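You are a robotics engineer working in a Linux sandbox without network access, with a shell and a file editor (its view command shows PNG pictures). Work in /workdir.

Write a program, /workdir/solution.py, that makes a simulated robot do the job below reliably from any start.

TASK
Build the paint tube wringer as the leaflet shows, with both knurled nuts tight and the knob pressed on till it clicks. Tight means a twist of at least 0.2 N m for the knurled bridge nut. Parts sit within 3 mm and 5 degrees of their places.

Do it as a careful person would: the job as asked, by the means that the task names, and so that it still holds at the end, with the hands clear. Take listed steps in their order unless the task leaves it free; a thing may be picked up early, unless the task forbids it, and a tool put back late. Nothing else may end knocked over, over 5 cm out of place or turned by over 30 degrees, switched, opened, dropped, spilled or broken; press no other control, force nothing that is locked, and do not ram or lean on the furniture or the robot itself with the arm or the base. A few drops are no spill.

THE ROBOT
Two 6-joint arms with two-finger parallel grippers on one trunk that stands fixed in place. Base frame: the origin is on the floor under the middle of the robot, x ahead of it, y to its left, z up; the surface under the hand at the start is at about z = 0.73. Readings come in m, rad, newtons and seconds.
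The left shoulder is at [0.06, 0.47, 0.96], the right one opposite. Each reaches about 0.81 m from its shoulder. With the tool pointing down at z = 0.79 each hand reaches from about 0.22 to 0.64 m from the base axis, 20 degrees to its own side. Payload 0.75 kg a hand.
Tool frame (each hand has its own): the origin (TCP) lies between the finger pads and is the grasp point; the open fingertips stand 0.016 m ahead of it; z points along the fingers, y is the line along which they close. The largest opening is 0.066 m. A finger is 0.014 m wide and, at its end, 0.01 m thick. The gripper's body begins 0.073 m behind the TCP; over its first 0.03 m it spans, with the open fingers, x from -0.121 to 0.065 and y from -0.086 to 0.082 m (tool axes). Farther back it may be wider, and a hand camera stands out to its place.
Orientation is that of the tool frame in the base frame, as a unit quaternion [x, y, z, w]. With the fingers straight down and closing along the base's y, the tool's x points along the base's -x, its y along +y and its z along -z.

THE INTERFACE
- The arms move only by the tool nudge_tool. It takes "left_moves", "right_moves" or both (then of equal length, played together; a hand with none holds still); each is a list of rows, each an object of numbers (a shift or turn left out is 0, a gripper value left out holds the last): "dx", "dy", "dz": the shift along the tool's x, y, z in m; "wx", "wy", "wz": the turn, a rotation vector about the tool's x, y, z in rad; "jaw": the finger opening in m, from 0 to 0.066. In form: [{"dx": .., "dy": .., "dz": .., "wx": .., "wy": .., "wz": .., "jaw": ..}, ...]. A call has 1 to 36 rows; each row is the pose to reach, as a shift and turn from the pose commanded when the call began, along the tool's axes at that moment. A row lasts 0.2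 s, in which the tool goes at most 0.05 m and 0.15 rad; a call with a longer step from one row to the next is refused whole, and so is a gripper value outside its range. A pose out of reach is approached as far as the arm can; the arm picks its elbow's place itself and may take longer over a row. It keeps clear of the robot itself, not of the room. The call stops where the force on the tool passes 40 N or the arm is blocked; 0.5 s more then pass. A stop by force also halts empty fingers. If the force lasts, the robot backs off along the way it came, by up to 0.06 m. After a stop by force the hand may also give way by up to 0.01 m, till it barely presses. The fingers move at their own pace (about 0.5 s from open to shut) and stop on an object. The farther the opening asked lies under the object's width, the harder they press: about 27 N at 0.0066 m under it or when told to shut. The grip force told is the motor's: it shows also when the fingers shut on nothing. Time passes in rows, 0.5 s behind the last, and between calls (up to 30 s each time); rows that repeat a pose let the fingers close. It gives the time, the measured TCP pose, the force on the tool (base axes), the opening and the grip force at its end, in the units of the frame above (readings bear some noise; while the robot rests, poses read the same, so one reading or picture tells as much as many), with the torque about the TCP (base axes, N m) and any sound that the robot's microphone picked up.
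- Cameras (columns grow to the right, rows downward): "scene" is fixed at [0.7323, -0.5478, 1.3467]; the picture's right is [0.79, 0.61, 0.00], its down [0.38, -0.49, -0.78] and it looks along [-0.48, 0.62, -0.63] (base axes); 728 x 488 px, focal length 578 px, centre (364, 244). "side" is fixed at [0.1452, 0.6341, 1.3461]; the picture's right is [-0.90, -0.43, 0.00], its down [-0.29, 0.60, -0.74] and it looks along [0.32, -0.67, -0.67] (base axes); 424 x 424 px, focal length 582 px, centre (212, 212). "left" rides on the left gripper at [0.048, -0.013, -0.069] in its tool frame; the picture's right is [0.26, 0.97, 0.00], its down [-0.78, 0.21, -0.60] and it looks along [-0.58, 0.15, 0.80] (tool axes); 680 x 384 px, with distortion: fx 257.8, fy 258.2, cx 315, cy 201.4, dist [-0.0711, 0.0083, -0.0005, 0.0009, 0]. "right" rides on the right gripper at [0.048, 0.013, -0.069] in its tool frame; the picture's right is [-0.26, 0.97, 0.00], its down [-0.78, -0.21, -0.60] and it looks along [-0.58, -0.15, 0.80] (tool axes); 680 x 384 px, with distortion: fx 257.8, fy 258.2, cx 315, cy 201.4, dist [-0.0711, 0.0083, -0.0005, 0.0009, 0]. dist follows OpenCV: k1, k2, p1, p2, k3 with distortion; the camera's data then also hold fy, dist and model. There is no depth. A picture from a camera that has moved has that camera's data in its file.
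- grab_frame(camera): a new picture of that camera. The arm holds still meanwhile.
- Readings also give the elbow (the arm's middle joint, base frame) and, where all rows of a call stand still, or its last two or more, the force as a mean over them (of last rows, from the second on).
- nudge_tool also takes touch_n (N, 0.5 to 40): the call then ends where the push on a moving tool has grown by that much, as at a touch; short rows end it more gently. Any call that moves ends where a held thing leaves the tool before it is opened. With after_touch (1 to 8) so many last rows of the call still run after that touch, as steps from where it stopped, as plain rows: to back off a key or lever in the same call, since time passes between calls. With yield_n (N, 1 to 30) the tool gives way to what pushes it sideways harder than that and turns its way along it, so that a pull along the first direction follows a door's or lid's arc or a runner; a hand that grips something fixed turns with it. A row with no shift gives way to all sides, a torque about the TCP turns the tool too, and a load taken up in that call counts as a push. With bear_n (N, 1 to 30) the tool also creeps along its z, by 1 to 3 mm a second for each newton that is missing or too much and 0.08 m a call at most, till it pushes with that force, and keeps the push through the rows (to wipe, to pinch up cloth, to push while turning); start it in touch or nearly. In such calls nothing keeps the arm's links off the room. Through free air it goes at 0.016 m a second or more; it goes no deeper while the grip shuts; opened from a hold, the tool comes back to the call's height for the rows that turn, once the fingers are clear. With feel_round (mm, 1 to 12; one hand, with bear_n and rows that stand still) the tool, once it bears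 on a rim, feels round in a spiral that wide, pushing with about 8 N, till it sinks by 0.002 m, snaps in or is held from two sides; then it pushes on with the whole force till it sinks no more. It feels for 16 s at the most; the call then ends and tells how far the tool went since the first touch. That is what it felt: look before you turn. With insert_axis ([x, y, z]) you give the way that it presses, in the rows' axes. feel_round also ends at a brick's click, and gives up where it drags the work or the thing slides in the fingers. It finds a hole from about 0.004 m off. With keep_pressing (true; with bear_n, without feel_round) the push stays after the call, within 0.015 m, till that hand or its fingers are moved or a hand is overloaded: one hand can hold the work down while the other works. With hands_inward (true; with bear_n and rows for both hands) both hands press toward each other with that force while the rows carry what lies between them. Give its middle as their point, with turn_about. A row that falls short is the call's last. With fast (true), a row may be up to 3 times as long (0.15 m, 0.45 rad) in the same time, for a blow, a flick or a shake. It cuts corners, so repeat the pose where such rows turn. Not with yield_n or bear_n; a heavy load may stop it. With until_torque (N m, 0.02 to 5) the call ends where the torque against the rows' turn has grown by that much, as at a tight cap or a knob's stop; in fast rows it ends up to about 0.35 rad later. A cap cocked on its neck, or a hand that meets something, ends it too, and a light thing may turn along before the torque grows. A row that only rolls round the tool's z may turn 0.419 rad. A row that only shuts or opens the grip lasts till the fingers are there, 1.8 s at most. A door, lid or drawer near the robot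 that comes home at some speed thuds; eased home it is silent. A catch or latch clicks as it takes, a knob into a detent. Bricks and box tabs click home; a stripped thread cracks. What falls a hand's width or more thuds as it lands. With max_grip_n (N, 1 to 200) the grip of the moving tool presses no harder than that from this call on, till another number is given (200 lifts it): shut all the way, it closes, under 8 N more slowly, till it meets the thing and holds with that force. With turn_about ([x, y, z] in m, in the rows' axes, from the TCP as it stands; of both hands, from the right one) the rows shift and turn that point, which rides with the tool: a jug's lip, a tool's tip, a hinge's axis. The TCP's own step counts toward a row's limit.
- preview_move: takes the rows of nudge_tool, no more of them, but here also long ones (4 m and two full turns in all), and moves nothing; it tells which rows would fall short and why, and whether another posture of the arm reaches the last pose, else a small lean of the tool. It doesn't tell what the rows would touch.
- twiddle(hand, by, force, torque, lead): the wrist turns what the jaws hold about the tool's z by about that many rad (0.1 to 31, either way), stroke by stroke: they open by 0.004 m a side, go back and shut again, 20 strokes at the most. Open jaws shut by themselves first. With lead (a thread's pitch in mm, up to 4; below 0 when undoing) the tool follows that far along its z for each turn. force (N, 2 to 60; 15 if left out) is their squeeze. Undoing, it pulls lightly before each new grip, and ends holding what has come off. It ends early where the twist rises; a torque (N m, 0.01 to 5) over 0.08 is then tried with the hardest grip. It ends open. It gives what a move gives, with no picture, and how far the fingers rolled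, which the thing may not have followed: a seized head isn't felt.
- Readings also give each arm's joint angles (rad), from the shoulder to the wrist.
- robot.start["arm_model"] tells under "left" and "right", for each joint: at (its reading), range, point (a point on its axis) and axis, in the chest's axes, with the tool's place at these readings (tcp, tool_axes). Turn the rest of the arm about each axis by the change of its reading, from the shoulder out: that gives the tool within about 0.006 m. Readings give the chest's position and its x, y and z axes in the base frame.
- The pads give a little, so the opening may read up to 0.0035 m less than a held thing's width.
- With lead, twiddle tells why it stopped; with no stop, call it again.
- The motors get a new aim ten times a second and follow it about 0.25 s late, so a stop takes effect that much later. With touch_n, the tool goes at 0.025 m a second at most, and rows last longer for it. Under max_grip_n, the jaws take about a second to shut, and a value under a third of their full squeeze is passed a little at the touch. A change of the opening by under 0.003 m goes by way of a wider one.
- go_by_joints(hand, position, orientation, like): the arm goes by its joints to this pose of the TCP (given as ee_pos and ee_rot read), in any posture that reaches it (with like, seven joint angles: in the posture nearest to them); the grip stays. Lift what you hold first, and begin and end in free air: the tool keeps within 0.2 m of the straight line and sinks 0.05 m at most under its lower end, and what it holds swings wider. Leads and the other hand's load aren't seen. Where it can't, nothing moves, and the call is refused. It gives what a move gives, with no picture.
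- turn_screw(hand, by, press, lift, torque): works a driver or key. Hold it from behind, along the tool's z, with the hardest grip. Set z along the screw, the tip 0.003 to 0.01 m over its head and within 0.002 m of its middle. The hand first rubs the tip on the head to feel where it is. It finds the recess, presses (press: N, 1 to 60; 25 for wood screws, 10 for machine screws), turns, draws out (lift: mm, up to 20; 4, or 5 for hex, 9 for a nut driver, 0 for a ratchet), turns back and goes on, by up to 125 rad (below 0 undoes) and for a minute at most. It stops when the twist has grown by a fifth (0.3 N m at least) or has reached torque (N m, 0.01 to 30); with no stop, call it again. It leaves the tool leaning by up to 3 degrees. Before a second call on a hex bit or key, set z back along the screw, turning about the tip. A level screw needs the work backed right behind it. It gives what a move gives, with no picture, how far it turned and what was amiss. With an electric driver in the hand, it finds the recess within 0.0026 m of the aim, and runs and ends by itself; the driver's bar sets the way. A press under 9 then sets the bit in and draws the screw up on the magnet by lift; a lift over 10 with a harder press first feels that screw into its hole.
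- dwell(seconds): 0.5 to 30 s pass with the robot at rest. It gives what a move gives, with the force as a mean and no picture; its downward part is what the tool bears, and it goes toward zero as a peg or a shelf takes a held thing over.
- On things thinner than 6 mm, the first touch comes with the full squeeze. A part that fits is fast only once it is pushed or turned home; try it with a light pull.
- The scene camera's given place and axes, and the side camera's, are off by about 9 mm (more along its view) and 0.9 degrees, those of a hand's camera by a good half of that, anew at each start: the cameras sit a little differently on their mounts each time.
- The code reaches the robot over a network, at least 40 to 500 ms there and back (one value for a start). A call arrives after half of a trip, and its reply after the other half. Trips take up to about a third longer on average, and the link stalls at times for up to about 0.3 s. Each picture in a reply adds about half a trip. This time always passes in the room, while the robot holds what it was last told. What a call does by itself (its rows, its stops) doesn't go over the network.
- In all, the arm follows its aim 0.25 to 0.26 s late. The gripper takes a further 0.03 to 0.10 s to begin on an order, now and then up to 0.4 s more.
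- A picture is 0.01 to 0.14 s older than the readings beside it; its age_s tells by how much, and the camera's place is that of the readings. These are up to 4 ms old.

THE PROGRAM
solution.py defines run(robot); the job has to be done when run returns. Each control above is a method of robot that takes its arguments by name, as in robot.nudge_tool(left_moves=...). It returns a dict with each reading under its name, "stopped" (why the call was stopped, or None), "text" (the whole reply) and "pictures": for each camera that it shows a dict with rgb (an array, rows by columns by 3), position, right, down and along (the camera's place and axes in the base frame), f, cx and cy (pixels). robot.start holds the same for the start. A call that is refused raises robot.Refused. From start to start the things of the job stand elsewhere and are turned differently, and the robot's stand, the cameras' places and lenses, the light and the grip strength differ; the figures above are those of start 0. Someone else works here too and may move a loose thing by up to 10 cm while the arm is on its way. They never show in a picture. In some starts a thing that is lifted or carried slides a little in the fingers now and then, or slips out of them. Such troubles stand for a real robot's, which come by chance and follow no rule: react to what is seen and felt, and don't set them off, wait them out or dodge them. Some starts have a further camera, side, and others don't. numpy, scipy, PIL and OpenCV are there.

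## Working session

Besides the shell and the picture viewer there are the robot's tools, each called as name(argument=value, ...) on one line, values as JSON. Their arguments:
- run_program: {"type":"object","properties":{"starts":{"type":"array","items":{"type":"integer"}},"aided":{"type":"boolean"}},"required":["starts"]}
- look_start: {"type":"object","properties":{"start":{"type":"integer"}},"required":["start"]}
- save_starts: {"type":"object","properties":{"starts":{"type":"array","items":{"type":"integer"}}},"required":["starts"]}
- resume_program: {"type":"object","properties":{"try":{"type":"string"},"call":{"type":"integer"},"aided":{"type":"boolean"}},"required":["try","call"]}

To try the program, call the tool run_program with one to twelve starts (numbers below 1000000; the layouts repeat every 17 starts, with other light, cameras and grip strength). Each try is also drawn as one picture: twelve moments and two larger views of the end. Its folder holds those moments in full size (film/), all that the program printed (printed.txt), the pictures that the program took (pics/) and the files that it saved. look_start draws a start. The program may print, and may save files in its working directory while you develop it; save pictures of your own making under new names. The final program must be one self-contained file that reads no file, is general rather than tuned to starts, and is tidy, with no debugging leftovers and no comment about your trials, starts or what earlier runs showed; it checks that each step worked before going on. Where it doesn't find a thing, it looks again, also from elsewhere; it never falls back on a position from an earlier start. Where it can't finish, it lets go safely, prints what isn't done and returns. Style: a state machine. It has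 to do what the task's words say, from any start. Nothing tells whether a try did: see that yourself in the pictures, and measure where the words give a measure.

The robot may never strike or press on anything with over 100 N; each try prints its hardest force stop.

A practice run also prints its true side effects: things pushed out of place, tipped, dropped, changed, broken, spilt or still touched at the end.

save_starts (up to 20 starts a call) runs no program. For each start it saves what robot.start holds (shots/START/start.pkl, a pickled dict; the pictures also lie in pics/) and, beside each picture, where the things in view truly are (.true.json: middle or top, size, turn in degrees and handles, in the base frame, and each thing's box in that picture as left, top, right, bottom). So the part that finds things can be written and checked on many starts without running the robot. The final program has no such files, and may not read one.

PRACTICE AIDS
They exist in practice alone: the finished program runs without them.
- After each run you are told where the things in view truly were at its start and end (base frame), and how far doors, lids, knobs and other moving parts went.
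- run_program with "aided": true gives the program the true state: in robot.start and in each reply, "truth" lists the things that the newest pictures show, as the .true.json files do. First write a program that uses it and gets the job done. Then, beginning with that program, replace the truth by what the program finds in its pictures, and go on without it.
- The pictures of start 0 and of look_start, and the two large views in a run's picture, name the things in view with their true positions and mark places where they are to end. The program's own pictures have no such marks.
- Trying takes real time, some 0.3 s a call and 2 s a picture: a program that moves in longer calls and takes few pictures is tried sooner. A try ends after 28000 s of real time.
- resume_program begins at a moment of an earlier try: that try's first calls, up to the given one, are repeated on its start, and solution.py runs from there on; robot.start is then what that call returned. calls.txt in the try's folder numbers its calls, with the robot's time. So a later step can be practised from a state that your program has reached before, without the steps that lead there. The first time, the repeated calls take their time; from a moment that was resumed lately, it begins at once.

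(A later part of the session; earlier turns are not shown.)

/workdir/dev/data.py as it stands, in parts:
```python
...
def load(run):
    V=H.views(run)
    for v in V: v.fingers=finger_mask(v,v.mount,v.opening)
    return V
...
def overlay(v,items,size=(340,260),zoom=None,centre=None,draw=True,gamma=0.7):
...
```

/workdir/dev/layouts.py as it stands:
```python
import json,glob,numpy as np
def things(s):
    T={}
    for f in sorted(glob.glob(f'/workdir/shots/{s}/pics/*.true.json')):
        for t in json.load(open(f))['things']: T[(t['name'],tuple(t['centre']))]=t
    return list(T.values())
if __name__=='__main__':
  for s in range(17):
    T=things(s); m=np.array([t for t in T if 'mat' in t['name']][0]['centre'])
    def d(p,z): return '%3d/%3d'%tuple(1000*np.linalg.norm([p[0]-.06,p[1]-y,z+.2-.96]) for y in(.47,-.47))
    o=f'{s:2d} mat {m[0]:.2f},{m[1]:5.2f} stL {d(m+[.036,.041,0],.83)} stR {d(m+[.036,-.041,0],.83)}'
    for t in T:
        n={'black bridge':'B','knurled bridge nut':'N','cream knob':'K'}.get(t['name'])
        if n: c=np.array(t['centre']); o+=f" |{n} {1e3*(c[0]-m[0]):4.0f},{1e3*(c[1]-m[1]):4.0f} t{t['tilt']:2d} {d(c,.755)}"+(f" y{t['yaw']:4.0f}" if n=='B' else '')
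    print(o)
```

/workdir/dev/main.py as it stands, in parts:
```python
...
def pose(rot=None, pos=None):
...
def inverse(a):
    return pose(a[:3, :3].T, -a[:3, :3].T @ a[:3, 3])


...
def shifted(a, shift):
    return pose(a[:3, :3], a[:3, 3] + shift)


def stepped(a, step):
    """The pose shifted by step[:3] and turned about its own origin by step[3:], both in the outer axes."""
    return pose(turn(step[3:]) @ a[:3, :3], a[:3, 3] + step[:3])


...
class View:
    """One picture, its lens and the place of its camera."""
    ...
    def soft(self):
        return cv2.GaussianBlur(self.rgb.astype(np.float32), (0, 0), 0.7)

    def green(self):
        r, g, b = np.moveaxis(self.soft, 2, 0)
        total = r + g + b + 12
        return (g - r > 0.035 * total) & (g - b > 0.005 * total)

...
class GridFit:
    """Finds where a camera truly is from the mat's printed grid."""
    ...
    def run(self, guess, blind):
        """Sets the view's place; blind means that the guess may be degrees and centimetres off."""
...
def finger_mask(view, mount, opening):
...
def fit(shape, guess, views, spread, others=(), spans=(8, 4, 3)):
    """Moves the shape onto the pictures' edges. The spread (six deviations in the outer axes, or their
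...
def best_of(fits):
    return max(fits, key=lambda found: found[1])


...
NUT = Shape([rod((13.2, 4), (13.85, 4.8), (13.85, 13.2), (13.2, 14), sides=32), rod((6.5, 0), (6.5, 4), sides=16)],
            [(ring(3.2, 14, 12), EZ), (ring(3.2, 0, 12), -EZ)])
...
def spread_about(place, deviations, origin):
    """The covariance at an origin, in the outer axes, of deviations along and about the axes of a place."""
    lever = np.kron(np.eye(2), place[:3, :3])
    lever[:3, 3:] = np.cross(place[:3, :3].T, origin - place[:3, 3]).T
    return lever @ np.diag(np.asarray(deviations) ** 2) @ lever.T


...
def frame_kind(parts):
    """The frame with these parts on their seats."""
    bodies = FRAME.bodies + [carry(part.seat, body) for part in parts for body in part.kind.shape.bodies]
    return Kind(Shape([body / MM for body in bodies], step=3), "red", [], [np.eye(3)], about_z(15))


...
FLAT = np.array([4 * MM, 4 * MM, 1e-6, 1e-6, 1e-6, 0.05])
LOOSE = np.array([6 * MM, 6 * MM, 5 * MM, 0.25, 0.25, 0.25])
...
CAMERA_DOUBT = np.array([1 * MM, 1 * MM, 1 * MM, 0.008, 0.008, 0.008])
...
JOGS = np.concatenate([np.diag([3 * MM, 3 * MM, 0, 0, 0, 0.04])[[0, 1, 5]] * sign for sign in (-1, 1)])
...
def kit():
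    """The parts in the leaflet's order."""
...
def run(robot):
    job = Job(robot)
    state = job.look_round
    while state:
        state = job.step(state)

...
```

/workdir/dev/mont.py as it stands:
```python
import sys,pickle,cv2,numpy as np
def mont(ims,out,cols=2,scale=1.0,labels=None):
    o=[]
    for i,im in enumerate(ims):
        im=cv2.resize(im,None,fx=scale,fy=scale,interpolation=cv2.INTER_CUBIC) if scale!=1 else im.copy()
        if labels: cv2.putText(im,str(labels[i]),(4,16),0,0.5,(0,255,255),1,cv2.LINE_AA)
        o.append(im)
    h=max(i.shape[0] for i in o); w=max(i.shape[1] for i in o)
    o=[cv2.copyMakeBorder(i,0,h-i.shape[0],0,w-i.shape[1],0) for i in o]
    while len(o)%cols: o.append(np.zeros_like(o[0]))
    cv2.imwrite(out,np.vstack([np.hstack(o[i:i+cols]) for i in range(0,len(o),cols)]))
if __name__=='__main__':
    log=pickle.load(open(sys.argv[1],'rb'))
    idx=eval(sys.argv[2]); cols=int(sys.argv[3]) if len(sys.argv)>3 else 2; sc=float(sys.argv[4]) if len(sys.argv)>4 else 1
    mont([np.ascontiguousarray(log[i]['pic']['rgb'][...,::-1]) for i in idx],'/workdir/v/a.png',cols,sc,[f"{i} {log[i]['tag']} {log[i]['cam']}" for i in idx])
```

```bash
cd /workdir/dev; cat > fromp.py <<'X'
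# views from the pictures of a plain run
from data import *
import json,main
def pview(run,name,mat,opening=0.027):
    d=json.load(open(f'/workdir/runs/{run}/pics/{name}.json')); d['rgb']=np.ascontiguousarray(cv2.imread(f'/workdir/runs/{run}/pics/{name}.png')[...,::-1])
    v=View(d); L,R=H.load('/workdir/dev/arms.pkl'); a=L if 'left' in name else R
    v.fingers=finger_mask(v,a.model.mount_guess,opening); v.mount=a.model.mount_guess
    v.guess=pose(None,-np.array([*mat,0.738]))@v.read
    GridFit(v).run(v.guess,True); g=v.green(); v.mat_colour=np.median(v.soft[g],0); return v
X
cat > /tmp/g.py <<'X'
from fromp import *
K=kit(); fk=frame_kind(K[:3]); ims=[]; prev=None
for n in (222,230,234,243,246):
    v=pview('051_start173',f'{n}_left',(.34,.03))
    if not v.located and prev is not None: v.place=prev@v.guess
    else: prev=v.place@inverse(v.guess)
    print(n,v.located,H.fmt(v.place),H.fmt(v.guess))
    if n<234: continue
    sp=np.diag(FLAT**2)+spread_about(v.place,CAMERA_DOUBT*(1/6 if v.located else 2),np.zeros(3))
    F,s=best_of([fit(fk.shape,stepped(np.eye(4),j),[v],sp,(),(14,9,5,3)) for j in JOGS]); print(' frame',H.fmt(F),s)
    T=v.place@inverse(v.mount)
    g=pose(None,T[:3,3]-[0,0,.002]) 
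    N,s=best_of([fit(NUT,shifted(g,[0,0,dz]),[v],LOOSE*[1,1,1,.3,.3,1e-3],(),(14,9,5,3)) for dz in (-.012,-.006,0)]); print(' nut',H.fmt(inverse(F@K[3].seat)@N),s,'tool',H.fmt(inverse(F@K[3].seat)@T), 'held',H.fmt(inverse(T)@N))
    ims.append(overlay(v,[(NUT,N),(fk.shape,F)],(600,500),zoom=3)); ims.append(overlay(v,[(NUT,N),(fk.shape,F)],(600,500),zoom=3,draw=False))
mont(ims[2:],'/workdir/v/a.png',2)
X
PYTHONPATH=.:$PYTHONPATH python3 /tmp/g.py
```

```text
222 True <-71.4,-63.7,117.7 y28 t56> <-79.9,-77.1,112.1 y26 t58>
230 True <-67.4,-76.3,94.7 y29 t56> <-76.2,-89.4,89.0 y26 t58>
234 True <68.1,-31.8,181.2 y-152 t56> <61.0,-35.9,176.4 y-154 t54>Traceback (most recent call last):
  File "/tmp/g.py", line 9, in <module>
    sp=np.diag(FLAT**2)+spread_about(v.place,CAMERA_DOUBT*(1/6 if v.located else 2),np.zeros(3))
               ~~~~^^~
TypeError: unsupported operand type(s) for ** or pow(): 'list' and 'int'
```

View /workdir/v/a.png

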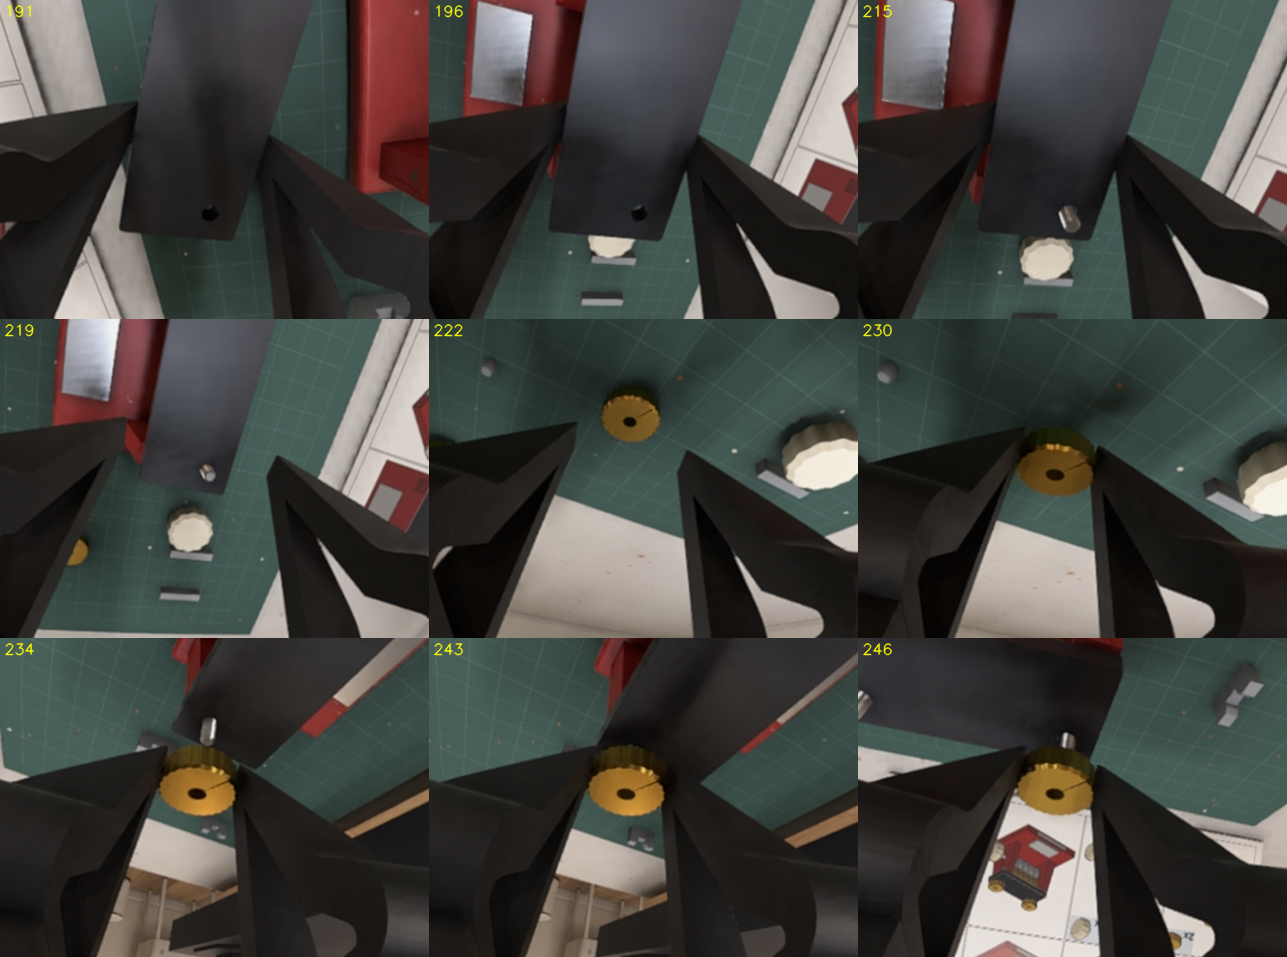

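```bash
cd /workdir/dev; sed -i 's/np.diag(FLAT\*\*2)/np.diag(main.FLAT**2)/; s/LOOSE\*\[/main.LOOSE*[/' /tmp/g.py; PYTHONPATH=.:$PYTHONPATH python3 /tmp/g.py
```

```text
222 True <-71.4,-63.7,117.7 y28 t56> <-79.9,-77.1,112.1 y26 t58>
230 True <-67.4,-76.3,94.7 y29 t56> <-76.2,-89.4,89.0 y26 t58>
234 True <68.1,-31.8,181.2 y-152 t56> <61.0,-35.9,176.4 y-154 t54>
 frame <0.5,-0.4,-0.0 y0 t0> 0.6196948702240054
 nut <0.7,-4.1,35.4 y-0 t7> 0.34447854436619935 tool <1.5,-7.7,50.2 y-76 t20> held <1.6,-0.0,15.2 y-76 t27>
243 True <67.0,-32.5,163.1 y-152 t57> <59.9,-36.9,158.2 y-154 t55>
 frame <0.6,0.1,-0.2 y0 t0> 0.5450559464932364
 nut <1.3,-2.6,19.8 y-0 t3> 0.35772472016627493 tool <0.3,-8.5,32.7 y-76 t21> held <-0.6,-2.4,14.0 y-76 t17>
246 True <-39.8,32.9,168.4 y101 t57> <-42.9,22.4,163.1 y97 t59>
 frame <0.2,-0.1,-0.1 y-0 t0> 0.5050943730752514
 nut <-10.9,-2.0,33.6 y-0 t7> 0.3687254916502932 tool <-6.7,0.9,38.5 y177 t21> held <5.5,-3.0,3.2 y177 t21>
```

View /workdir/v/a.png

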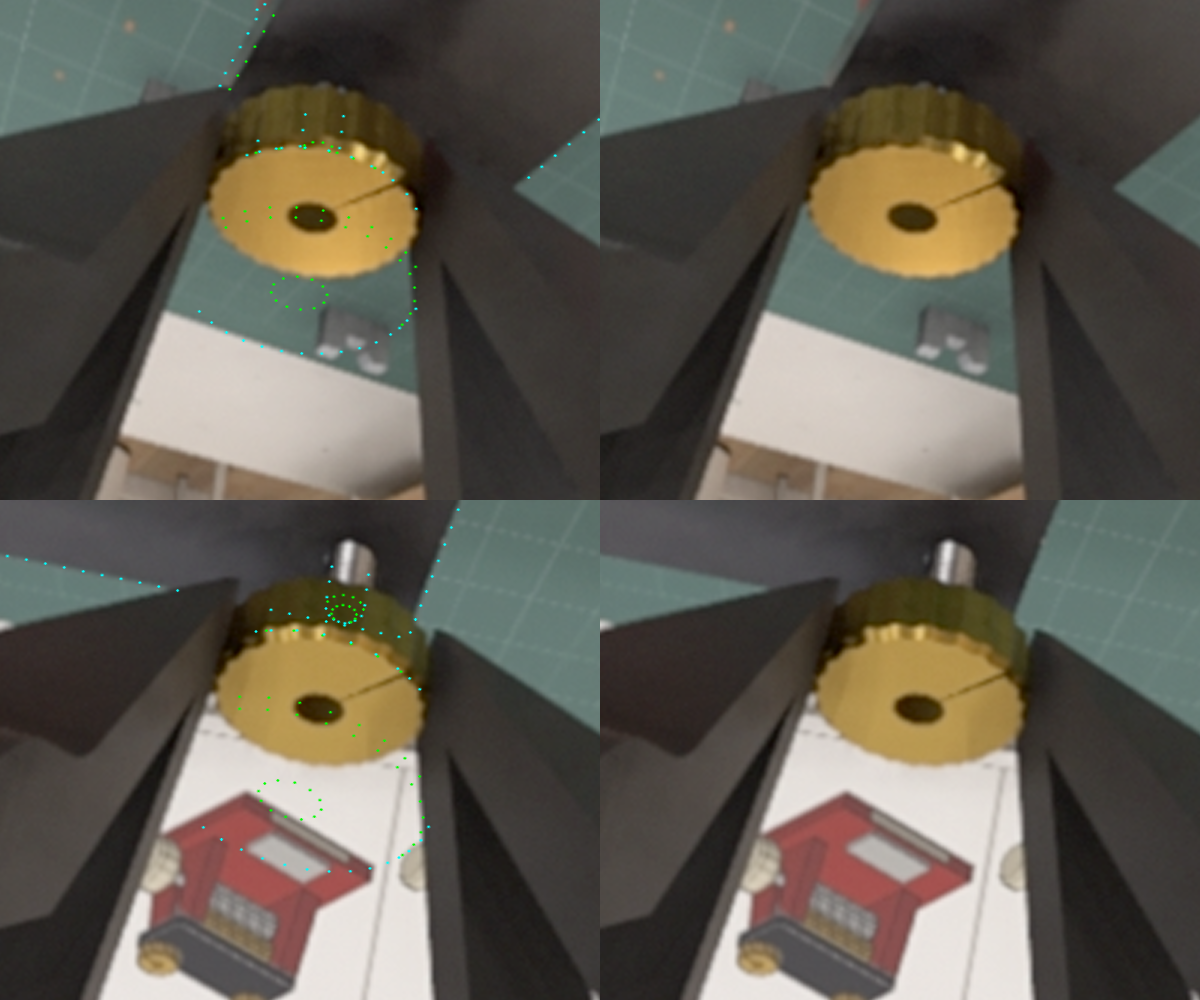

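```bash
cd /workdir/dev; sed -i 's/g=pose(None,T\[:3,3\]-\[0,0,.002\])/g=pose(None,T[:3,3]+T[:3,2]*.02-[0,0,.008])/; s/for dz in (-.012,-.006,0)/for dz in (-.003,0,.003)/' /tmp/g.py; PYTHONPATH=.:$PYTHONPATH python3 /tmp/g.py
```

```text
222 True <-71.4,-63.7,117.7 y28 t56> <-79.9,-77.1,112.1 y26 t58>
230 True <-67.4,-76.3,94.7 y29 t56> <-76.2,-89.4,89.0 y26 t58>
234 True <68.1,-31.8,181.2 y-152 t56> <61.0,-35.9,176.4 y-154 t54>
 frame <0.5,-0.4,-0.0 y0 t0> 0.6196948702240054
 nut <1.0,0.7,23.3 y-0 t0> 0.7291742898603621 tool <1.5,-7.7,50.2 y-76 t20> held <1.5,-1.4,28.1 y-77 t20>
243 True <67.0,-32.5,163.1 y-152 t57> <59.9,-36.9,158.2 y-154 t55>
 frame <0.6,0.1,-0.2 y0 t0> 0.5450559464932364
 nut <-0.0,-0.4,6.3 y-0 t1> 0.718519195208146 tool <0.3,-8.5,32.7 y-76 t21> held <1.8,-1.6,27.5 y-76 t20>
246 True <-39.8,32.9,168.4 y101 t57> <-42.9,22.4,163.1 y97 t59>
 frame <0.2,-0.1,-0.1 y-0 t0> 0.5050943730752514
 nut <2.3,-1.5,11.5 y0 t1> 0.7121732316288275 tool <-6.7,0.9,38.5 y177 t21> held <1.2,-1.4,28.4 y177 t20>
```

```bash
cd /workdir/runs; cat ../dev/rs.sh; ls -d 049* | head -3; ls 049_start142 | head; grep -n "slide\|height\|stroke" 049_start142/printed.txt | head -5; ls 049_start142/*.txt; sed -n 175,200p ../src/70_job.py >/dev/null; grep -n "LOG" ../src/70_job.py
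```

```text
#!/bin/bash
# rs.sh RUN N STATE [UNTIL] -> solution.py resumes there;  no args -> whole run
if [ $# = 0 ]; then c="go.whole(robot)"; else c="go.resume(robot,'$1',$2,'$3','$4')"; fi
printf "import sys; sys.path.insert(0,'/workdir/dev')\nimport go\ndef run(robot):\n    $c\n" > /workdir/solution.py
049_start142
049_start143
049_start144
calls.txt
film
film.png
fits.pkl
log.txt
moves.pkl
pics
printed.txt
replies.txt
solution.py
049_start142/calls.txt
049_start142/log.txt
049_start142/printed.txt
049_start142/replies.txt
45:            LOG("TROUBLE", trouble)
99:        LOG("arc", len(put.arc), np.degrees(np.arccos(-put.grip.tool[2, 2])))
143:                LOG("press", aim * 1e3, self.offset(knob, seat) * 1e3)
226:            LOG("slide", aim * 1e3, offset * 1e3)
237:                LOG("  wiggle")
261:                LOG("threaded", self.offset(part, seat) * 1e3, np.degrees(tilt))
280:        LOG("seated", part.name, gap(part.place, self.at(part.seat)), score)
306:            LOG("stroke", angles[done], (height - LEAD * angles[done]) * 1e3, gap(arm.tool, tools[done]), arm.opening * 1e3, arm.torque[2], slipped)
```

```bash
cd /workdir/runs; python3 - <<'X'
import glob,re
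for f in sorted(glob.glob('04[4-9]*/log.txt')+glob.glob('050*/log.txt')):
    L=open(f).read().splitlines()
    for i,l in enumerate(L):
        if ' arc ' in ' '+l and i>3:
            j=max([k for k in range(max(0,i-14),i) if 'slide' in L[k]],default=None)
            if j is None: continue
            t=[L[k] for k in range(j,i) if 'threaded' in L[k]]
            s=[L[k] for k in range(i,min(i+12,len(L))) if 'stroke' in L[k]][:1]
            print(f[:12],L[j][:60],'|',t[0][:50] if t else '', '|',s[0][:80] if s else '')
X
```

```text
044_start101 258 slide 6.8 [-0.317 0.0556 6.54] [-1.5 -0.2 0.5] | 259 threaded [0.105 0.024 6.53] 0.301 | 261 stroke 1.89 6 [-0.3 0.4 0.0|-0.0 -0.0 0.3] 25.5 0.07 False
044_start101 422 slide 8.3 [-0.249 -0.441 6.45] [1.1 -0.5 5.8] | 423 threaded [-0.225 -0.217 6.65] 0.178 | 425 stroke 1.89 6 [-0.5 0.5 0.3|-0.1 0.1 0.2] 26.1 0.04 False
044_start105 208 slide 4.8 [0.0938 -0.139 6.03] [0.5 -2 6.7] | 209 threaded [-0.163 -0.113 6.03] 0.431 | 211 stroke 1.89 6 [-0.2 1.0 0.1|-0.2 -0.0 -0.2] 25.7 0 False
044_start105 590 slide 10.3 [-0.202 -0.17 5.88] [0.4 0.6 2.1] | 591 threaded [-0.211 -0.0677 6.16] 0.229 | 593 stroke 1.89 6 [-0.2 -0.6 -2.8|-0.5 0.7 -0.4] 26.3 0.05 False
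044_start112 229 slide 0.8 [0.485 0.0315 6.72] [-2.7 1.9 10.7] | 230 threaded [0.454 -0.329 6.96] 0.263 | 232 stroke 1.89 6 [0.1 -0.0 -0.1|-0.1 0.0 0.0] 25.6 0.07 False
044_start112 423 slide 6.8 [-0.0177 -0.825 6.42] [-1.1 0.7 2.8] | 424 threaded [-0.21 -0.951 6.43] 0.0886 | 426 stroke 1.89 6 [-0.0 -1.0 -0.2|0.1 -0.1 -0.2] 25.5 0.06 False
044_start87/ 241 slide 6.8 [0.242 -0.393 6.19] [-2.6 2.4 5.1] | 242 threaded [-0.211 -0.311 6.2] 0.501 | 244 stroke 1.89 6 [-0.3 0.1 0.0|0.2 -0.1 -0.3] 26.7 0.07 False
044_start87/ 466 slide 8.8 [-0.548 -0.521 6.04] [-0.6 0.1 1.6] | 467 threaded [-0.334 -0.263 5.89] 0.439 | 469 stroke 1.89 6 [-0.3 -0.5 0.7|0.2 -0.5 -0.0] 26.1 0.07 False
044_start89/ 212 slide 6.8 [-0.738 0.358 5.96] [0.2 0.9 3.3] | 213 threaded [-0.327 -0.0317 5.84] 0.443 | 215 stroke 1.89 6 [-0.2 -0.0 -0.1|0.2 -0.3 0.7] 26.2 0.1 False
044_start89/ 414 slide 6.8 [-0.358 -0.106 6.14] [-2.4 2.8 1.6] | 415 threaded [-0.0737 -0.0453 5.92] 0.224 | 417 stroke 1.89 6 [-0.4 0.4 0.7|-0.0 -0.3 -0.2] 25.9 0.07 False
044_start90/ 210 slide 2.8 [0.28 -0.701 7.1] [-1 2.8 9.5] | 211 threaded [0.0592 -0.381 6.64] 0.357 | 213 stroke 1.89 6 [0.1 0.1 0.2|0.1 0.2 0.1] 25.9 0.1 False
044_start90/ 382 slide 6.8 [-0.492 0.215 5.56] [0.1 1.7 0.7] | 383 threaded [-0.286 0.416 5.89] 0.218 | 385 stroke 1.89 6 [0.2 0.5 4.9|-0.6 -0.3 0.4] 26.4 0.02 False
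044_start97/ 332 slide 4.3 [-0.258 0.101 5.94] [-1.1 1 6.1] | 333 threaded [-0.217 0.221 6.04] 0.114 | 335 stroke 1.89 6 [-0.8 0.3 -0.3|0.1 0.4 0.4] 26.3 0.06 False
044_start97/ 489 slide 4.8 [-0.192 0.0138 5.79] [-0.1 -1.8 3.3] | 490 threaded [-0.204 -0.131 5.88] 0.11 | 492 stroke 1.89 6 [-0.4 -0.3 0.3|0.1 -0.7 -0.3] 25.9 0.1 False
044_start98/ 201 slide 2.8 [0.0338 0.322 5.6] [2.4 -0.9 4.6] | 202 threaded [0.00619 0.311 5.61] 0.375 | 204 stroke 1.89 6 [-0.3 0.1 0.2|-0.1 -0.1 0.4] 25.8 0.06 False
044_start98/ 448 slide 2.8 [0.201 -1.4 7.29] [0.5 -1.8 7.7] | 449 threaded [-0.0411 -1.3 7.15] 0.465 | 451 stroke 1.89 6 [0.3 -0.6 -0.2|0.1 -0.1 0.3] 25.7 0.03 False
044_start99/ 259 slide 3.3 [-0.00846 -0.266 5.43] [-6.1 3.2 5.2] | 260 threaded [-0.26 0.0431 5.91] 0.206 | 262 stroke 1.89 6 [0.1 -0.2 0.4|0.2 -0.4 -0.5] 25.8 0.04 False
044_start99/ 486 slide 8.8 [-0.201 -0.885 6.18] [-4.8 9.5 0.6] | 487 threaded [0.0652 -0.0517 5.92] 0.385 | 489 stroke 1.89 6 [0.3 0.2 0.3|0.5 -0.3 0.0] 26.3 0.05 False
048_start125 234 slide 6.3 [0.115 0.116 6.37] [-1 0.7 6.4] | 235 threaded [-0.262 -0.0258 6.23] 0.424 | 237 stroke 1.89 6 [-0.1 -0.4 -0.2|0.1 -0.1 0.1] 26.5 0.07 False
048_start125 620 slide 0.3 [0.148 -0.788 6.5] [-2.3 -4 7.6] | 621 threaded [0.206 -1.07 6.35] 0.481 | 623 stroke 1.89 6 [1.3 -0.7 0.6|0.3 -0.1 -0.1] 26 0.06 False
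048_start126 276 slide 6.8 [-0.375 0.429 5.72] [-1.7 -1.5 2.7] | 277 threaded [-0.348 0.443 5.43] 0.234 | 279 stroke 1.89 6 [0.5 -0.0 0.1|0.3 0.2 0.1] 26.6 0.05 False
048_start126 720 slide 6.8 [-0.031 0.0384 6.52] [-0.3 0.6 4.5] | 721 threaded [0.0251 -0.118 6.66] 0.0715 | 730 stroke 1.89 6 [-0.2 -0.1 -0.1|-0.0 0.1 0.7] 25.7 0.05 False
048_start128 225 slide 6.8 [-0.334 1.37 5.11] [-5.2 4.6 3.1] | 226 threaded [-0.324 0.831 5.38] 0.535 | 228 stroke 1.89 6 [-0.3 -0.1 0.2|0.1 0.1 0.4] 27 0.07 False
048_start128 954 slide 6.8 [-0.318 -0.426 6.2] [-1.3 3.1 0.4] | 955 threaded [-0.516 -0.433 6.45] 0.448 | 957 stroke 1.89 6 [-0.2 -0.4 0.9|0.4 -0.2 -0.5] 26.3 0.07 False
048_start129 230 slide 6.8 [0.227 -0.257 6.44] [-0.4 -0.8 4.4] | 231 threaded [0.0296 -0.234 6.49] 0.392 | 233 stroke 1.89 6 [-0.3 0.1 -0.1|0.1 -0.0 0.1] 25.9 0.07 False
048_start129 527 slide 4.8 [0.0878 0.0915 6.18] [1.9 0 6.9] | 528 threaded [-0.187 0.0123 6.01] 0.135 | 530 stroke 1.89 6 [0.1 -0.2 -0.1|0.0 -0.0 0.3] 26.2 0.06 False
048_start130 233 slide 6.8 [0.49 -0.54 5.65] [-0.3 -0.9 3] | 234 threaded [0.254 -0.15 5.84] 0.318 | 236 stroke 1.75 6.02 [0.0 -0.7 0.6|0.1 -0.3 0.3] 25.6 0.08 False
048_start130 705 slide 4.8 [0.498 1.01 6.45] [-1.4 -2.7 5.5] | 706 threaded [0.5 0.0607 6.53] 4.22 | 708 stroke 1.89 6 [0.7 -0.6 0.0|0.7 0.2 -0.3] 26 0.07 False
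048_start131 356 slide 6.8 [0.357 -0.166 6.32] [0.5 0.2 4.3] | 357 threaded [0.425 -0.214 6.42] 0.439 | 359 stroke 1.89 6 [-0.0 0.1 0.1|-0.1 0.1 0.1] 26 0.03 False
048_start131 675 slide 10.8 [-0.378 -0.232 6.44] [-2.9 2.7 3.4] | 676 threaded [-0.294 -0.206 6.31] 0.443 | 678 stroke 1.89 6 [-0.2 -0.5 0.1|-0.0 -0.3 -0.3] 26.1 0.02 False
048_start133 214 slide 8.8 [0.35 0.355 5.67] [-4.4 2.1 3] | 215 threaded [-0.092 0.475 5.82] 0.298 | 217 stroke 1.89 6 [-0.0 0.0 -0.3|-0.1 0.1 -0.1] 26.4 0.05 False
048_start133 605 slide 0.3 [0.907 0.641 4.94] [-3.9 6.8 4.1] | 606 threaded [1.01 0.642 5.57] 0.493 | 608 stroke 1.89 6 [-0.1 -1.9 2.6|0.2 -0.2 -0.3] 26.1 0.04 False
048_start134 236 slide 8.8 [0.127 0.688 5.91] [-1.2 -0.7 -0.3] | 237 threaded [-0.364 1.58 5.92] 0.272 | 239 stroke 1.76 6.02 [-0.5 1.6 0.6|0.7 0.2 0.2] 26 0.13 False
048_start134 770 slide 2.3 [-0.547 0.609 5.58] [-0.6 -0.5 5.3] | 771 threaded [-0.259 0.753 5.48] 0.672 | 773 stroke 1.89 6 [0.1 -0.0 -0.0|0.4 0.3 0.1] 26.4 0.07 False
048_start138 241 slide 4.3 [-0.0499 0.113 5.96] [-2.2 1.2 3.3] | 242 threaded [-0.0309 0.0604 6.03] 0.336 | 244 stroke 1.89 6 [-0.0 -0.3 0.4|0.0 -0.2 -0.1] 26.4 0.1 False
048_start138 598 slide 4.3 [-0.402 -0.266 5.96] [-0.4 0.1 3.3] | 599 threaded [-0.335 -0.325 6.07] 0.273 | 601 stroke 1.89 6 [0.1 -0.7 0.2|0.2 -0.3 -0.8] 26.5 0.12 False
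048_start140 233 slide 0.8 [0.0324 -0.562 6.53] [-2.5 2.1 10.5] | 234 threaded [0.242 -0.483 6.39] 0.326 | 236 stroke 1.89 6 [-0.6 -0.4 2.5|0.1 -0.1 0.1] 25.9 0.04 False
048_start140 595 slide 3.8 [-0.319 -0.546 6.2] [-0.5 -0.2 5.1] | 596 threaded [-0.318 -0.436 6.3] 0.407 | 598 stroke 1.89 6 [-0.2 -0.2 0.4|-0.2 -0.3 -0.9] 25.9 0.05 False
049_start142 234 slide 6.8 [-0.13 0.28 6.37] [-0.6 0.3 4.7] | 235 threaded [-0.381 0.0605 6.25] 0.429 | 237 stroke 1.89 6 [0.1 -0.2 -0.2|0.1 0.2 -0.2] 26.2 0.06 False
049_start142 441 slide 6.8 [-0.145 -0.153 6.05] [-3.1 -3.7 2.6] | 442 threaded [-0.0788 -0.101 6.26] 0.136 | 444 stroke 1.89 6 [-0.1 0.4 0.5|0.4 0.0 0.0] 25.7 0.07 False
049_start143 261 slide 12.8 [-0.378 0.214 5.72] [5.4 4 0.6] | 262 threaded [0.125 0.157 5.83] 0.44 | 264 stroke 1.89 6 [0.8 -0.3 0.2|0.2 0.1 -0.3] 26.3 0.08 False
049_start143 585 slide 6.3 [-0.453 0.0513 6.57] [-0.5 -0.4 4.4] | 586 threaded [-0.173 -0.114 6.63] 0.186 | 594 stroke 1.89 6 [-0.1 -0.6 0.1|0.2 0.0 0.0] 25.5 0.08 False
049_start144 217 slide 2.8 [0.231 0.0941 4.94] [-1.1 4 9.6] | 218 threaded [-0.163 0.318 5.83] 0.19 | 220 stroke 1.89 6 [-0.4 0.1 0.4|0.2 0.3 -0.2] 25.9 0.09 False
049_start144 437 slide 6.8 [-0.409 0.308 6.5] [-1.2 0.8 0.5] | 438 threaded [-0.0232 0.075 7.43] 0.411 | 440 stroke 1.89 6 [0.1 0.4 -0.7|-0.1 0.0 0.0] 26.4 0.02 False
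049_start145 224 slide 8.8 [0.65 0.227 5.72] [-2.1 1.7 2.8] | 225 threaded [0.27 0.524 5.73] 0.36 | 227 stroke 1.89 6 [0.2 0.5 1.7|-0.0 0.1 0.5] 26.5 0.04 False
049_start145 446 slide 4.3 [-0.1 0.122 5.72] [-0.5 -0.9 3.1] | 447 threaded [-0.108 -0.00121 5.84] 0.154 | 449 stroke 1.89 6 [-0.0 -0.5 0.6|0.3 -0.3 -0.7] 26.5 0.04 False
049_start146 251 slide 2.8 [-0.216 -0.241 7.09] [-3 1.9 7.2] | 252 threaded [-0.0567 -0.142 7.22] 0.384 | 254 stroke 1.89 6 [-0.9 0.2 -0.1|0.0 0.3 0.3] 26.5 0.1 False
049_start146 424 slide 10.8 [-0.0738 -0.33 6.14] [2.5 -1 3.4] | 425 threaded [-0.387 -0.53 6.22] 0.178 | 427 stroke 1.89 6 [-0.2 -0.6 -0.0|-0.1 -0.2 0.2] 26 0.06 False
049_start147 236 slide 3.8 [-0.118 0.0893 5.97] [-5.5 4.8 5.7] | 237 threaded [-0.399 0.347 6.08] 0.0711 | 239 stroke 1.75 6.02 [-1.0 -1.1 -0.3|0.4 -0.5 0.3] 26 0.11 False
049_start147 602 slide 2.8 [-0.123 0.589 5.94] [0.1 0.6 4.1] | 603 threaded [0.0637 0.531 6.01] 0.395 | 605 stroke 1.89 6 [-0.4 0.4 0.0|0.5 0.2 -0.2] 26 0.05 False
049_start149 233 slide 2.8 [0.512 -0.989 6.44] [2 -2.4 5.2] | 234 threaded [0.521 -0.526 6.25] 0.496 | 236 stroke 1.89 6 [-0.2 0.5 0.2|-0.4 0.0 0.3] 25.9 0.01 False
049_start149 472 slide 4.3 [-0.138 -0.781 5.99] [-1.6 1.1 0.3] | 473 threaded [-0.112 -0.548 6.2] 0.351 | 475 stroke 1.89 6 [0.1 -0.0 -0.1|0.4 0.1 0.4] 26.3 0.1 False
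049_start151 228 slide 6.8 [-0.399 0.246 6.23] [0.2 -0.1 1.4] | 229 threaded [-0.521 0.997 6.29] 0.372 | 231 stroke 1.76 6.02 [-0.5 1.3 0.2|0.3 0.5 -0.1] 25.8 0.05 False
049_start151 525 slide 8.3 [-0.0322 0.027 6.03] [1.4 1.1 2.7] | 526 threaded [-0.179 0.0693 6.12] 0.485 | 528 stroke 1.89 6 [-0.1 0.2 -0.1|0.2 0.2 -0.1] 26.3 0.06 False
049_start154 286 slide 6.3 [0.302 -0.234 6.33] [-0.8 0.9 3.6] | 287 threaded [-0.284 -0.281 6.38] 0.288 | 289 stroke 1.89 6 [-0.2 -0.1 0.1|0.1 -0.2 0.1] 26.4 0.04 False
049_start154 526 slide 3.8 [0.786 -0.798 6.36] [-1.5 -1.8 3.3] | 527 threaded [0.0524 -0.898 6.18] 0.532 | 529 stroke 1.89 6 [0.2 -2.1 -0.1|0.3 0.3 -0.9] 26.4 0.07 False
049_start155 247 slide 6.8 [0.232 -0.324 6.14] [-2.1 -0.1 5.6] | 248 threaded [-0.0109 -0.128 5.98] 0.359 | 250 stroke 1.89 6 [-0.0 -0.2 0.1|0.2 -0.1 -0.0] 26.3 0.07 False
049_start155 458 slide 6.8 [0.0543 -0.325 6.19] [-3 2.1 2.5] | 459 threaded [-0.231 -0.402 5.89] 0.162 | 461 stroke 1.89 6 [-0.7 -1.0 0.5|0.2 -0.4 -0.4] 26 0.1 False
049_start162 232 slide 8.8 [-0.518 0.341 6.26] [-2.9 2.7 1] | 233 threaded [-0.376 -0.0894 6.08] 0.353 | 235 stroke 1.89 6 [-0.1 -0.4 0.2|0.3 0.4 0.1] 26.8 0.05 False
049_start162 550 slide 6.8 [-0.0346 -0.16 6.13] [-1.2 1.6 2] | 551 threaded [-0.197 -0.15 6.1] 0.367 | 553 stroke 1.89 6 [-0.3 -1.0 0.4|0.0 -0.2 -0.3] 26.3 0.04 False
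049_start163 243 slide 0.8 [-0.266 0.0278 6.93] [-2.4 1.1 10.1] | 244 threaded [-0.119 -0.116 7.37] 0.294 | 246 stroke 1.89 6 [-0.8 0.5 0.3|-0.1 0.3 -0.1] 26 0.06 False
049_start163 432 slide 6.8 [-0.188 -0.589 6.32] [-1.1 0.7 3.9] | 433 threaded [-0.464 -0.906 6.37] 0.429 | 435 stroke 1.89 6 [-0.2 -0.9 0.1|-0.1 -0.0 -0.2] 26.4 0.07 False
```

```bash
cd /workdir/dev; cat > before.py <<'X'
# the pictures before each recovery of a plain run
import sys,glob,cv2
from mont import mont
ims=[];lab=[]
for run in sys.argv[1:]:
    C=[l.split() for l in open(f'/workdir/runs/{run}/calls.txt')]; pics=sorted(f for f in glob.glob(f'/workdir/runs/{run}/pics/*.png') if '/000_' not in f)
    grabs=[c for c in C if c[3]=='grab_frame']
    for c in C[2:]:
        if c[3]=='go_by_joints':
            k=sum(int(g[0])<int(c[0]) for g in grabs); print(run,c,[' '.join(x[:2]) for x in C[int(grabs[k-1][0])-1:int(c[0])]])
            for j in range(k-3,k+1): ims.append(cv2.imread(pics[j])[20:350,110:540]); lab.append(f'{run[-3:]} {grabs[j][0]} {grabs[j][1]}s')
mont(ims,'/workdir/v/a.png',4,0.8,lab)
X
python3 before.py 051_start174 051_start179
```

```text
051_start174 ['410', '739.5', 's', 'go_by_joints'] ['405 731.0', '406 733.6', '407 735.0', '408 736.0', '409 738.7', '410 739.5']
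051_start179 ['413', '856.7', 's', 'go_by_joints'] ['408 846.9', '409 849.9', '410 851.5', '411 852.8', '412 855.6', '413 856.7']
```

View /workdir/v/a.png

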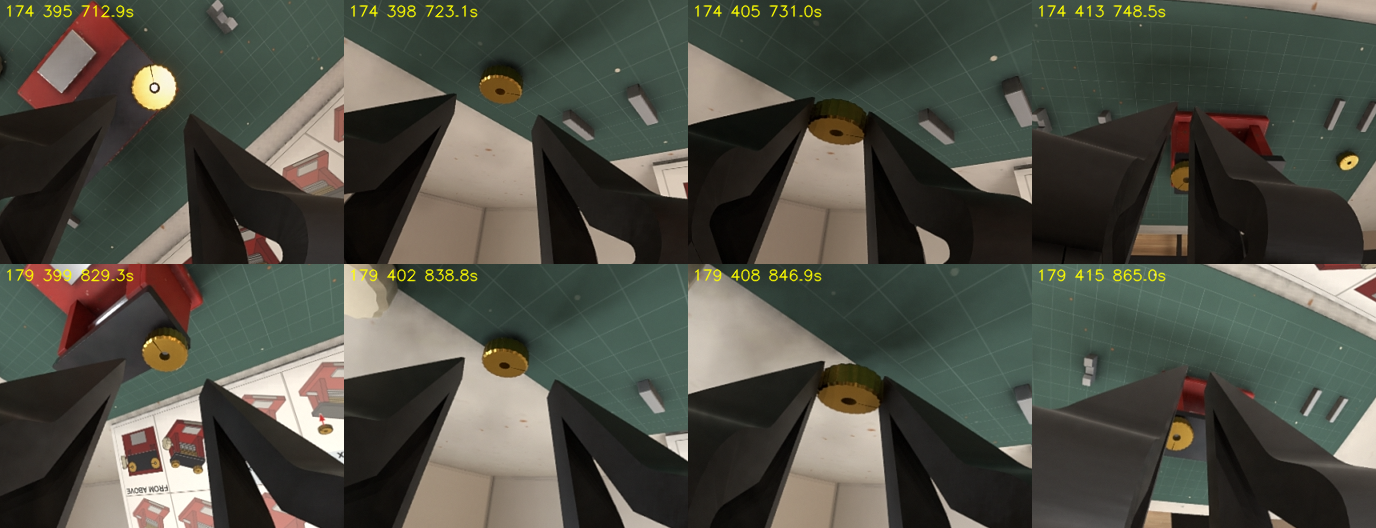

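```bash
cd /workdir/runs; python3 - <<'X'
import glob,re,os
for d in sorted(glob.glob('04[0-9]_start*')+glob.glob('051_start*')):
    if not os.path.exists(d+'/printed.txt'): continue
    P=[l.strip() for l in open(d+'/printed.txt') if 'Trouble' in l]
    s=int(d.split('start')[1])
    if os.path.exists(d+'/log.txt') and P:
        L=open(d+'/log.txt').read().splitlines(); o=[]
        for i,l in enumerate(L):
            if 'TROUBLE' in l:
                g=[x for x in L[:i] if 'at grip' in x][-1:] ; p=[x for x in L[:i] if ' plan ' in x][-1:]
                o.append(l[:75]+' <- '+(g[0][:28] if g else '')+' '+(re.findall(r't\d+>',p[0])[:1]+[''])[0] if p else l[:70])
        print(d,s%17); [print('    ',x) for x in o]
    elif P: print(d,s%17,[p[9:60] for p in P])
X
```

```text
041_start58 7
     702 TROUBLE the knob does not sit in its place <- 665 at grip knob [-0.6 0.2 - t35>
041_start60 9
     781 TROUBLE the knob does not sit in its place <- 747 at grip knob [0.8 0.7 1. t40>
041_start61 10
     755 TROUBLE a pose was out of reach <- 688 at grip knob [-1.4 0.1 - t35>
     791 TROUBLE no hand reaches the place of the knob <- 688 at grip knob [-1.4 0.1 - t35>
     819 TROUBLE no hand reaches the place of the knob <- 688 at grip knob [-1.4 0.1 - t35>
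     847 TROUBLE no hand reaches the place of the knob <- 688 at grip knob [-1.4 0.1 - t35>
     875 TROUBLE no hand reaches the place of the knob <- 688 at grip knob [-1.4 0.1 - t35>
041_start63 12
     240 TROUBLE stopped in row 11 (left hand): the held thing left the tool; th <- 236 at grip left nut [-0.2 0 t5>
     442 TROUBLE the right nut left the fingers <- 439 at grip right nut [-0.2  t30>
     443 TROUBLE stopped in row 2 (left hand): the held thing left the tool; the <- 439 at grip right nut [-0.2  t30>
     745 TROUBLE the knob does not sit in its place <- 714 at grip knob [-0.1 -0.4  t35>
041_start64 13
     184 TROUBLE the bridge left the fingers <- 181 at grip bridge [-0.5 0.7 t6>
     185 TROUBLE stopped in row 1 (left hand): the held thing left the tool; the <- 181 at grip bridge [-0.5 0.7 t6>
     859 TROUBLE the knob does not sit in its place <- 829 at grip knob [0.6 0.5 0. t35>
042_start68 0
     226 TROUBLE the left nut left the fingers <- 223 at grip left nut [0.3 -0 t5>
     453 TROUBLE stopped in row 18 (right hand): the held thing left the tool; t <- 449 at grip right nut [-0.2  t15>
042_start76 8
     821 TROUBLE the left nut does not run down its stud <- 229 at grip left nut [0.1 -0 t20>
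     1540 TROUBLE the right nut does not run down its stud <- 916 at grip right nut [-0.4  t10>
042_start78 10
     333 TROUBLE the left nut does not go into its place <- 216 at grip left nut [-0.3 - t10>
     335 TROUBLE stopped in row 4 (left hand): the arm was blocked; the commande <- 216 at grip left nut [-0.3 - t10>
     337 TROUBLE stopped in row 4 (left hand): the arm was blocked; the commande <- 216 at grip left nut [-0.3 - t10>
     339 TROUBLE stopped in row 4 (left hand): the arm was blocked; the commande <- 216 at grip left nut [-0.3 - t10>
     341 TROUBLE stopped in row 4 (left hand): the arm was blocked; the commande <- 216 at grip left nut [-0.3 - t10>
042_start83 15
     493 TROUBLE the frame is not where it was <- 213 at grip left nut [0.1 -0 t35>
     979 TROUBLE the knob does not go into its place <- 862 at grip knob [-0.1 0.8 - t5>
043_start85 0
     194 TROUBLE the left nut left the fingers <- 191 at grip left nut [0.1 -0 t5>
043_start86 1
     170 TROUBLE stopped in row 4 (right hand): the held thing left the tool; th <- 168 at grip bridge [0.4 0.5  t23>
043_start88 3
     179 TROUBLE no hand can take the left nut <- 153 at grip bridge [-0.1 0.4 
     218 TROUBLE no hand can take the left nut <- 153 at grip bridge [-0.1 0.4 
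     249 TROUBLE no hand can take the left nut <- 153 at grip bridge [-0.1 0.4 
     280 TROUBLE no hand can take the left nut <- 153 at grip bridge [-0.1 0.4 
     311 TROUBLE no hand can take the left nut <- 153 at grip bridge [-0.1 0.4 
043_start96 11
     197 TROUBLE the left nut left the fingers <- 194 at grip left nut [-0.0 0 t35>
044_start101 16
     172 TROUBLE stopped in row 4 (left hand): the held thing left the tool; the <- 170 at grip bridge [-0.0 -0. t10>
044_start105 3
     475 TROUBLE the left nut does not get tight <- 191 at grip left nut [0.7 -0 t20>
044_start91 6
     169 TROUBLE stopped in row 11 (right hand): the held thing left the tool; t <- 165 at grip bridge [0.5 -0.3 t17>
     394 TROUBLE could not get hold of the bridge <- 165 at grip bridge [0.5 -0.3 t58>
     518 TROUBLE no hand can take the bridge <- 165 at grip bridge [0.5 -0.3 
     549 TROUBLE no hand can take the bridge <- 165 at grip bridge [0.5 -0.3 
     639 TROUBLE no hand can take the bridge <- 165 at grip bridge [0.5 -0.3 
044_start97 12
     187 TROUBLE stopped in row 4 (left hand): the held thing left the tool; the <- 185 at grip bridge [-0.6 -0. t6>
     235 TROUBLE stopped in row 11 (left hand): the held thing left the tool; th <- 231 at grip bridge [1.0 0.0  t6>
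044_start99 14
     165 TROUBLE stopped in row 18 (right hand): the held thing left the tool; t <- 161 at grip bridge [-0.4 0.4 t28>
046_start100 15
     197 TROUBLE cannot find the knob
     305 TROUBLE cannot find the knob
     417 TROUBLE cannot find the knob
     525 TROUBLE cannot find the knob
     633 TROUBLE cannot find the knob
046_start93 8
     126 TROUBLE no hand can take the bridge <- 83 at grip bridge [0.1 0.2 1 
     165 TROUBLE no hand can take the bridge <- 83 at grip bridge [0.1 0.2 1 
     203 TROUBLE no hand can take the bridge <- 83 at grip bridge [0.1 0.2 1 
     242 TROUBLE no hand can take the bridge <- 83 at grip bridge [0.1 0.2 1 
     280 TROUBLE no hand can take the bridge <- 83 at grip bridge [0.1 0.2 1 
047_start113 11 ['stopped in row 11 (right hand): the held thing left', 'stopped in row 10 (right hand): the held thing left', 'the right nut left the fingers']
047_start114 12 ['the bridge left the fingers']
047_start116 14 ['the left nut left the fingers']
047_start117 15 ['the left nut left the fingers']
047_start118 16 ['stopped in row 8 (left hand): the held thing left t']
047_start119 0 ['stopped in row 15 (right hand): the held thing left', 'stopped in row 7 (right hand): the held thing left ']
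048_start128 9
     667 TROUBLE the left nut does not get tight <- 202 at grip left nut [0.5 0. t20>
048_start131 12
     240 TROUBLE stopped in row 10 (left hand): the held thing left the tool; th <- 236 at grip left nut [0.1 0. t5>
     289 TROUBLE stopped in row 14 (left hand): the held thing left the tool; th <- 285 at grip left nut [0.1 0. t5>
048_start134 15
     1203 TROUBLE the right nut does not get tight <- 749 at grip right nut [0.1 0 t15>
049_start154 1
     175 TROUBLE stopped in row 8 (right hand): the held thing left the tool; th <- 171 at grip bridge [0.5 -0.5 t23>
051_start173 3 ['the left nut is not on its stud']
051_start174 4 ['stopped in row 9 (left hand): the held thing left t']
051_start179 9 ['stopped in row 10 (left hand): the held thing left ']
```

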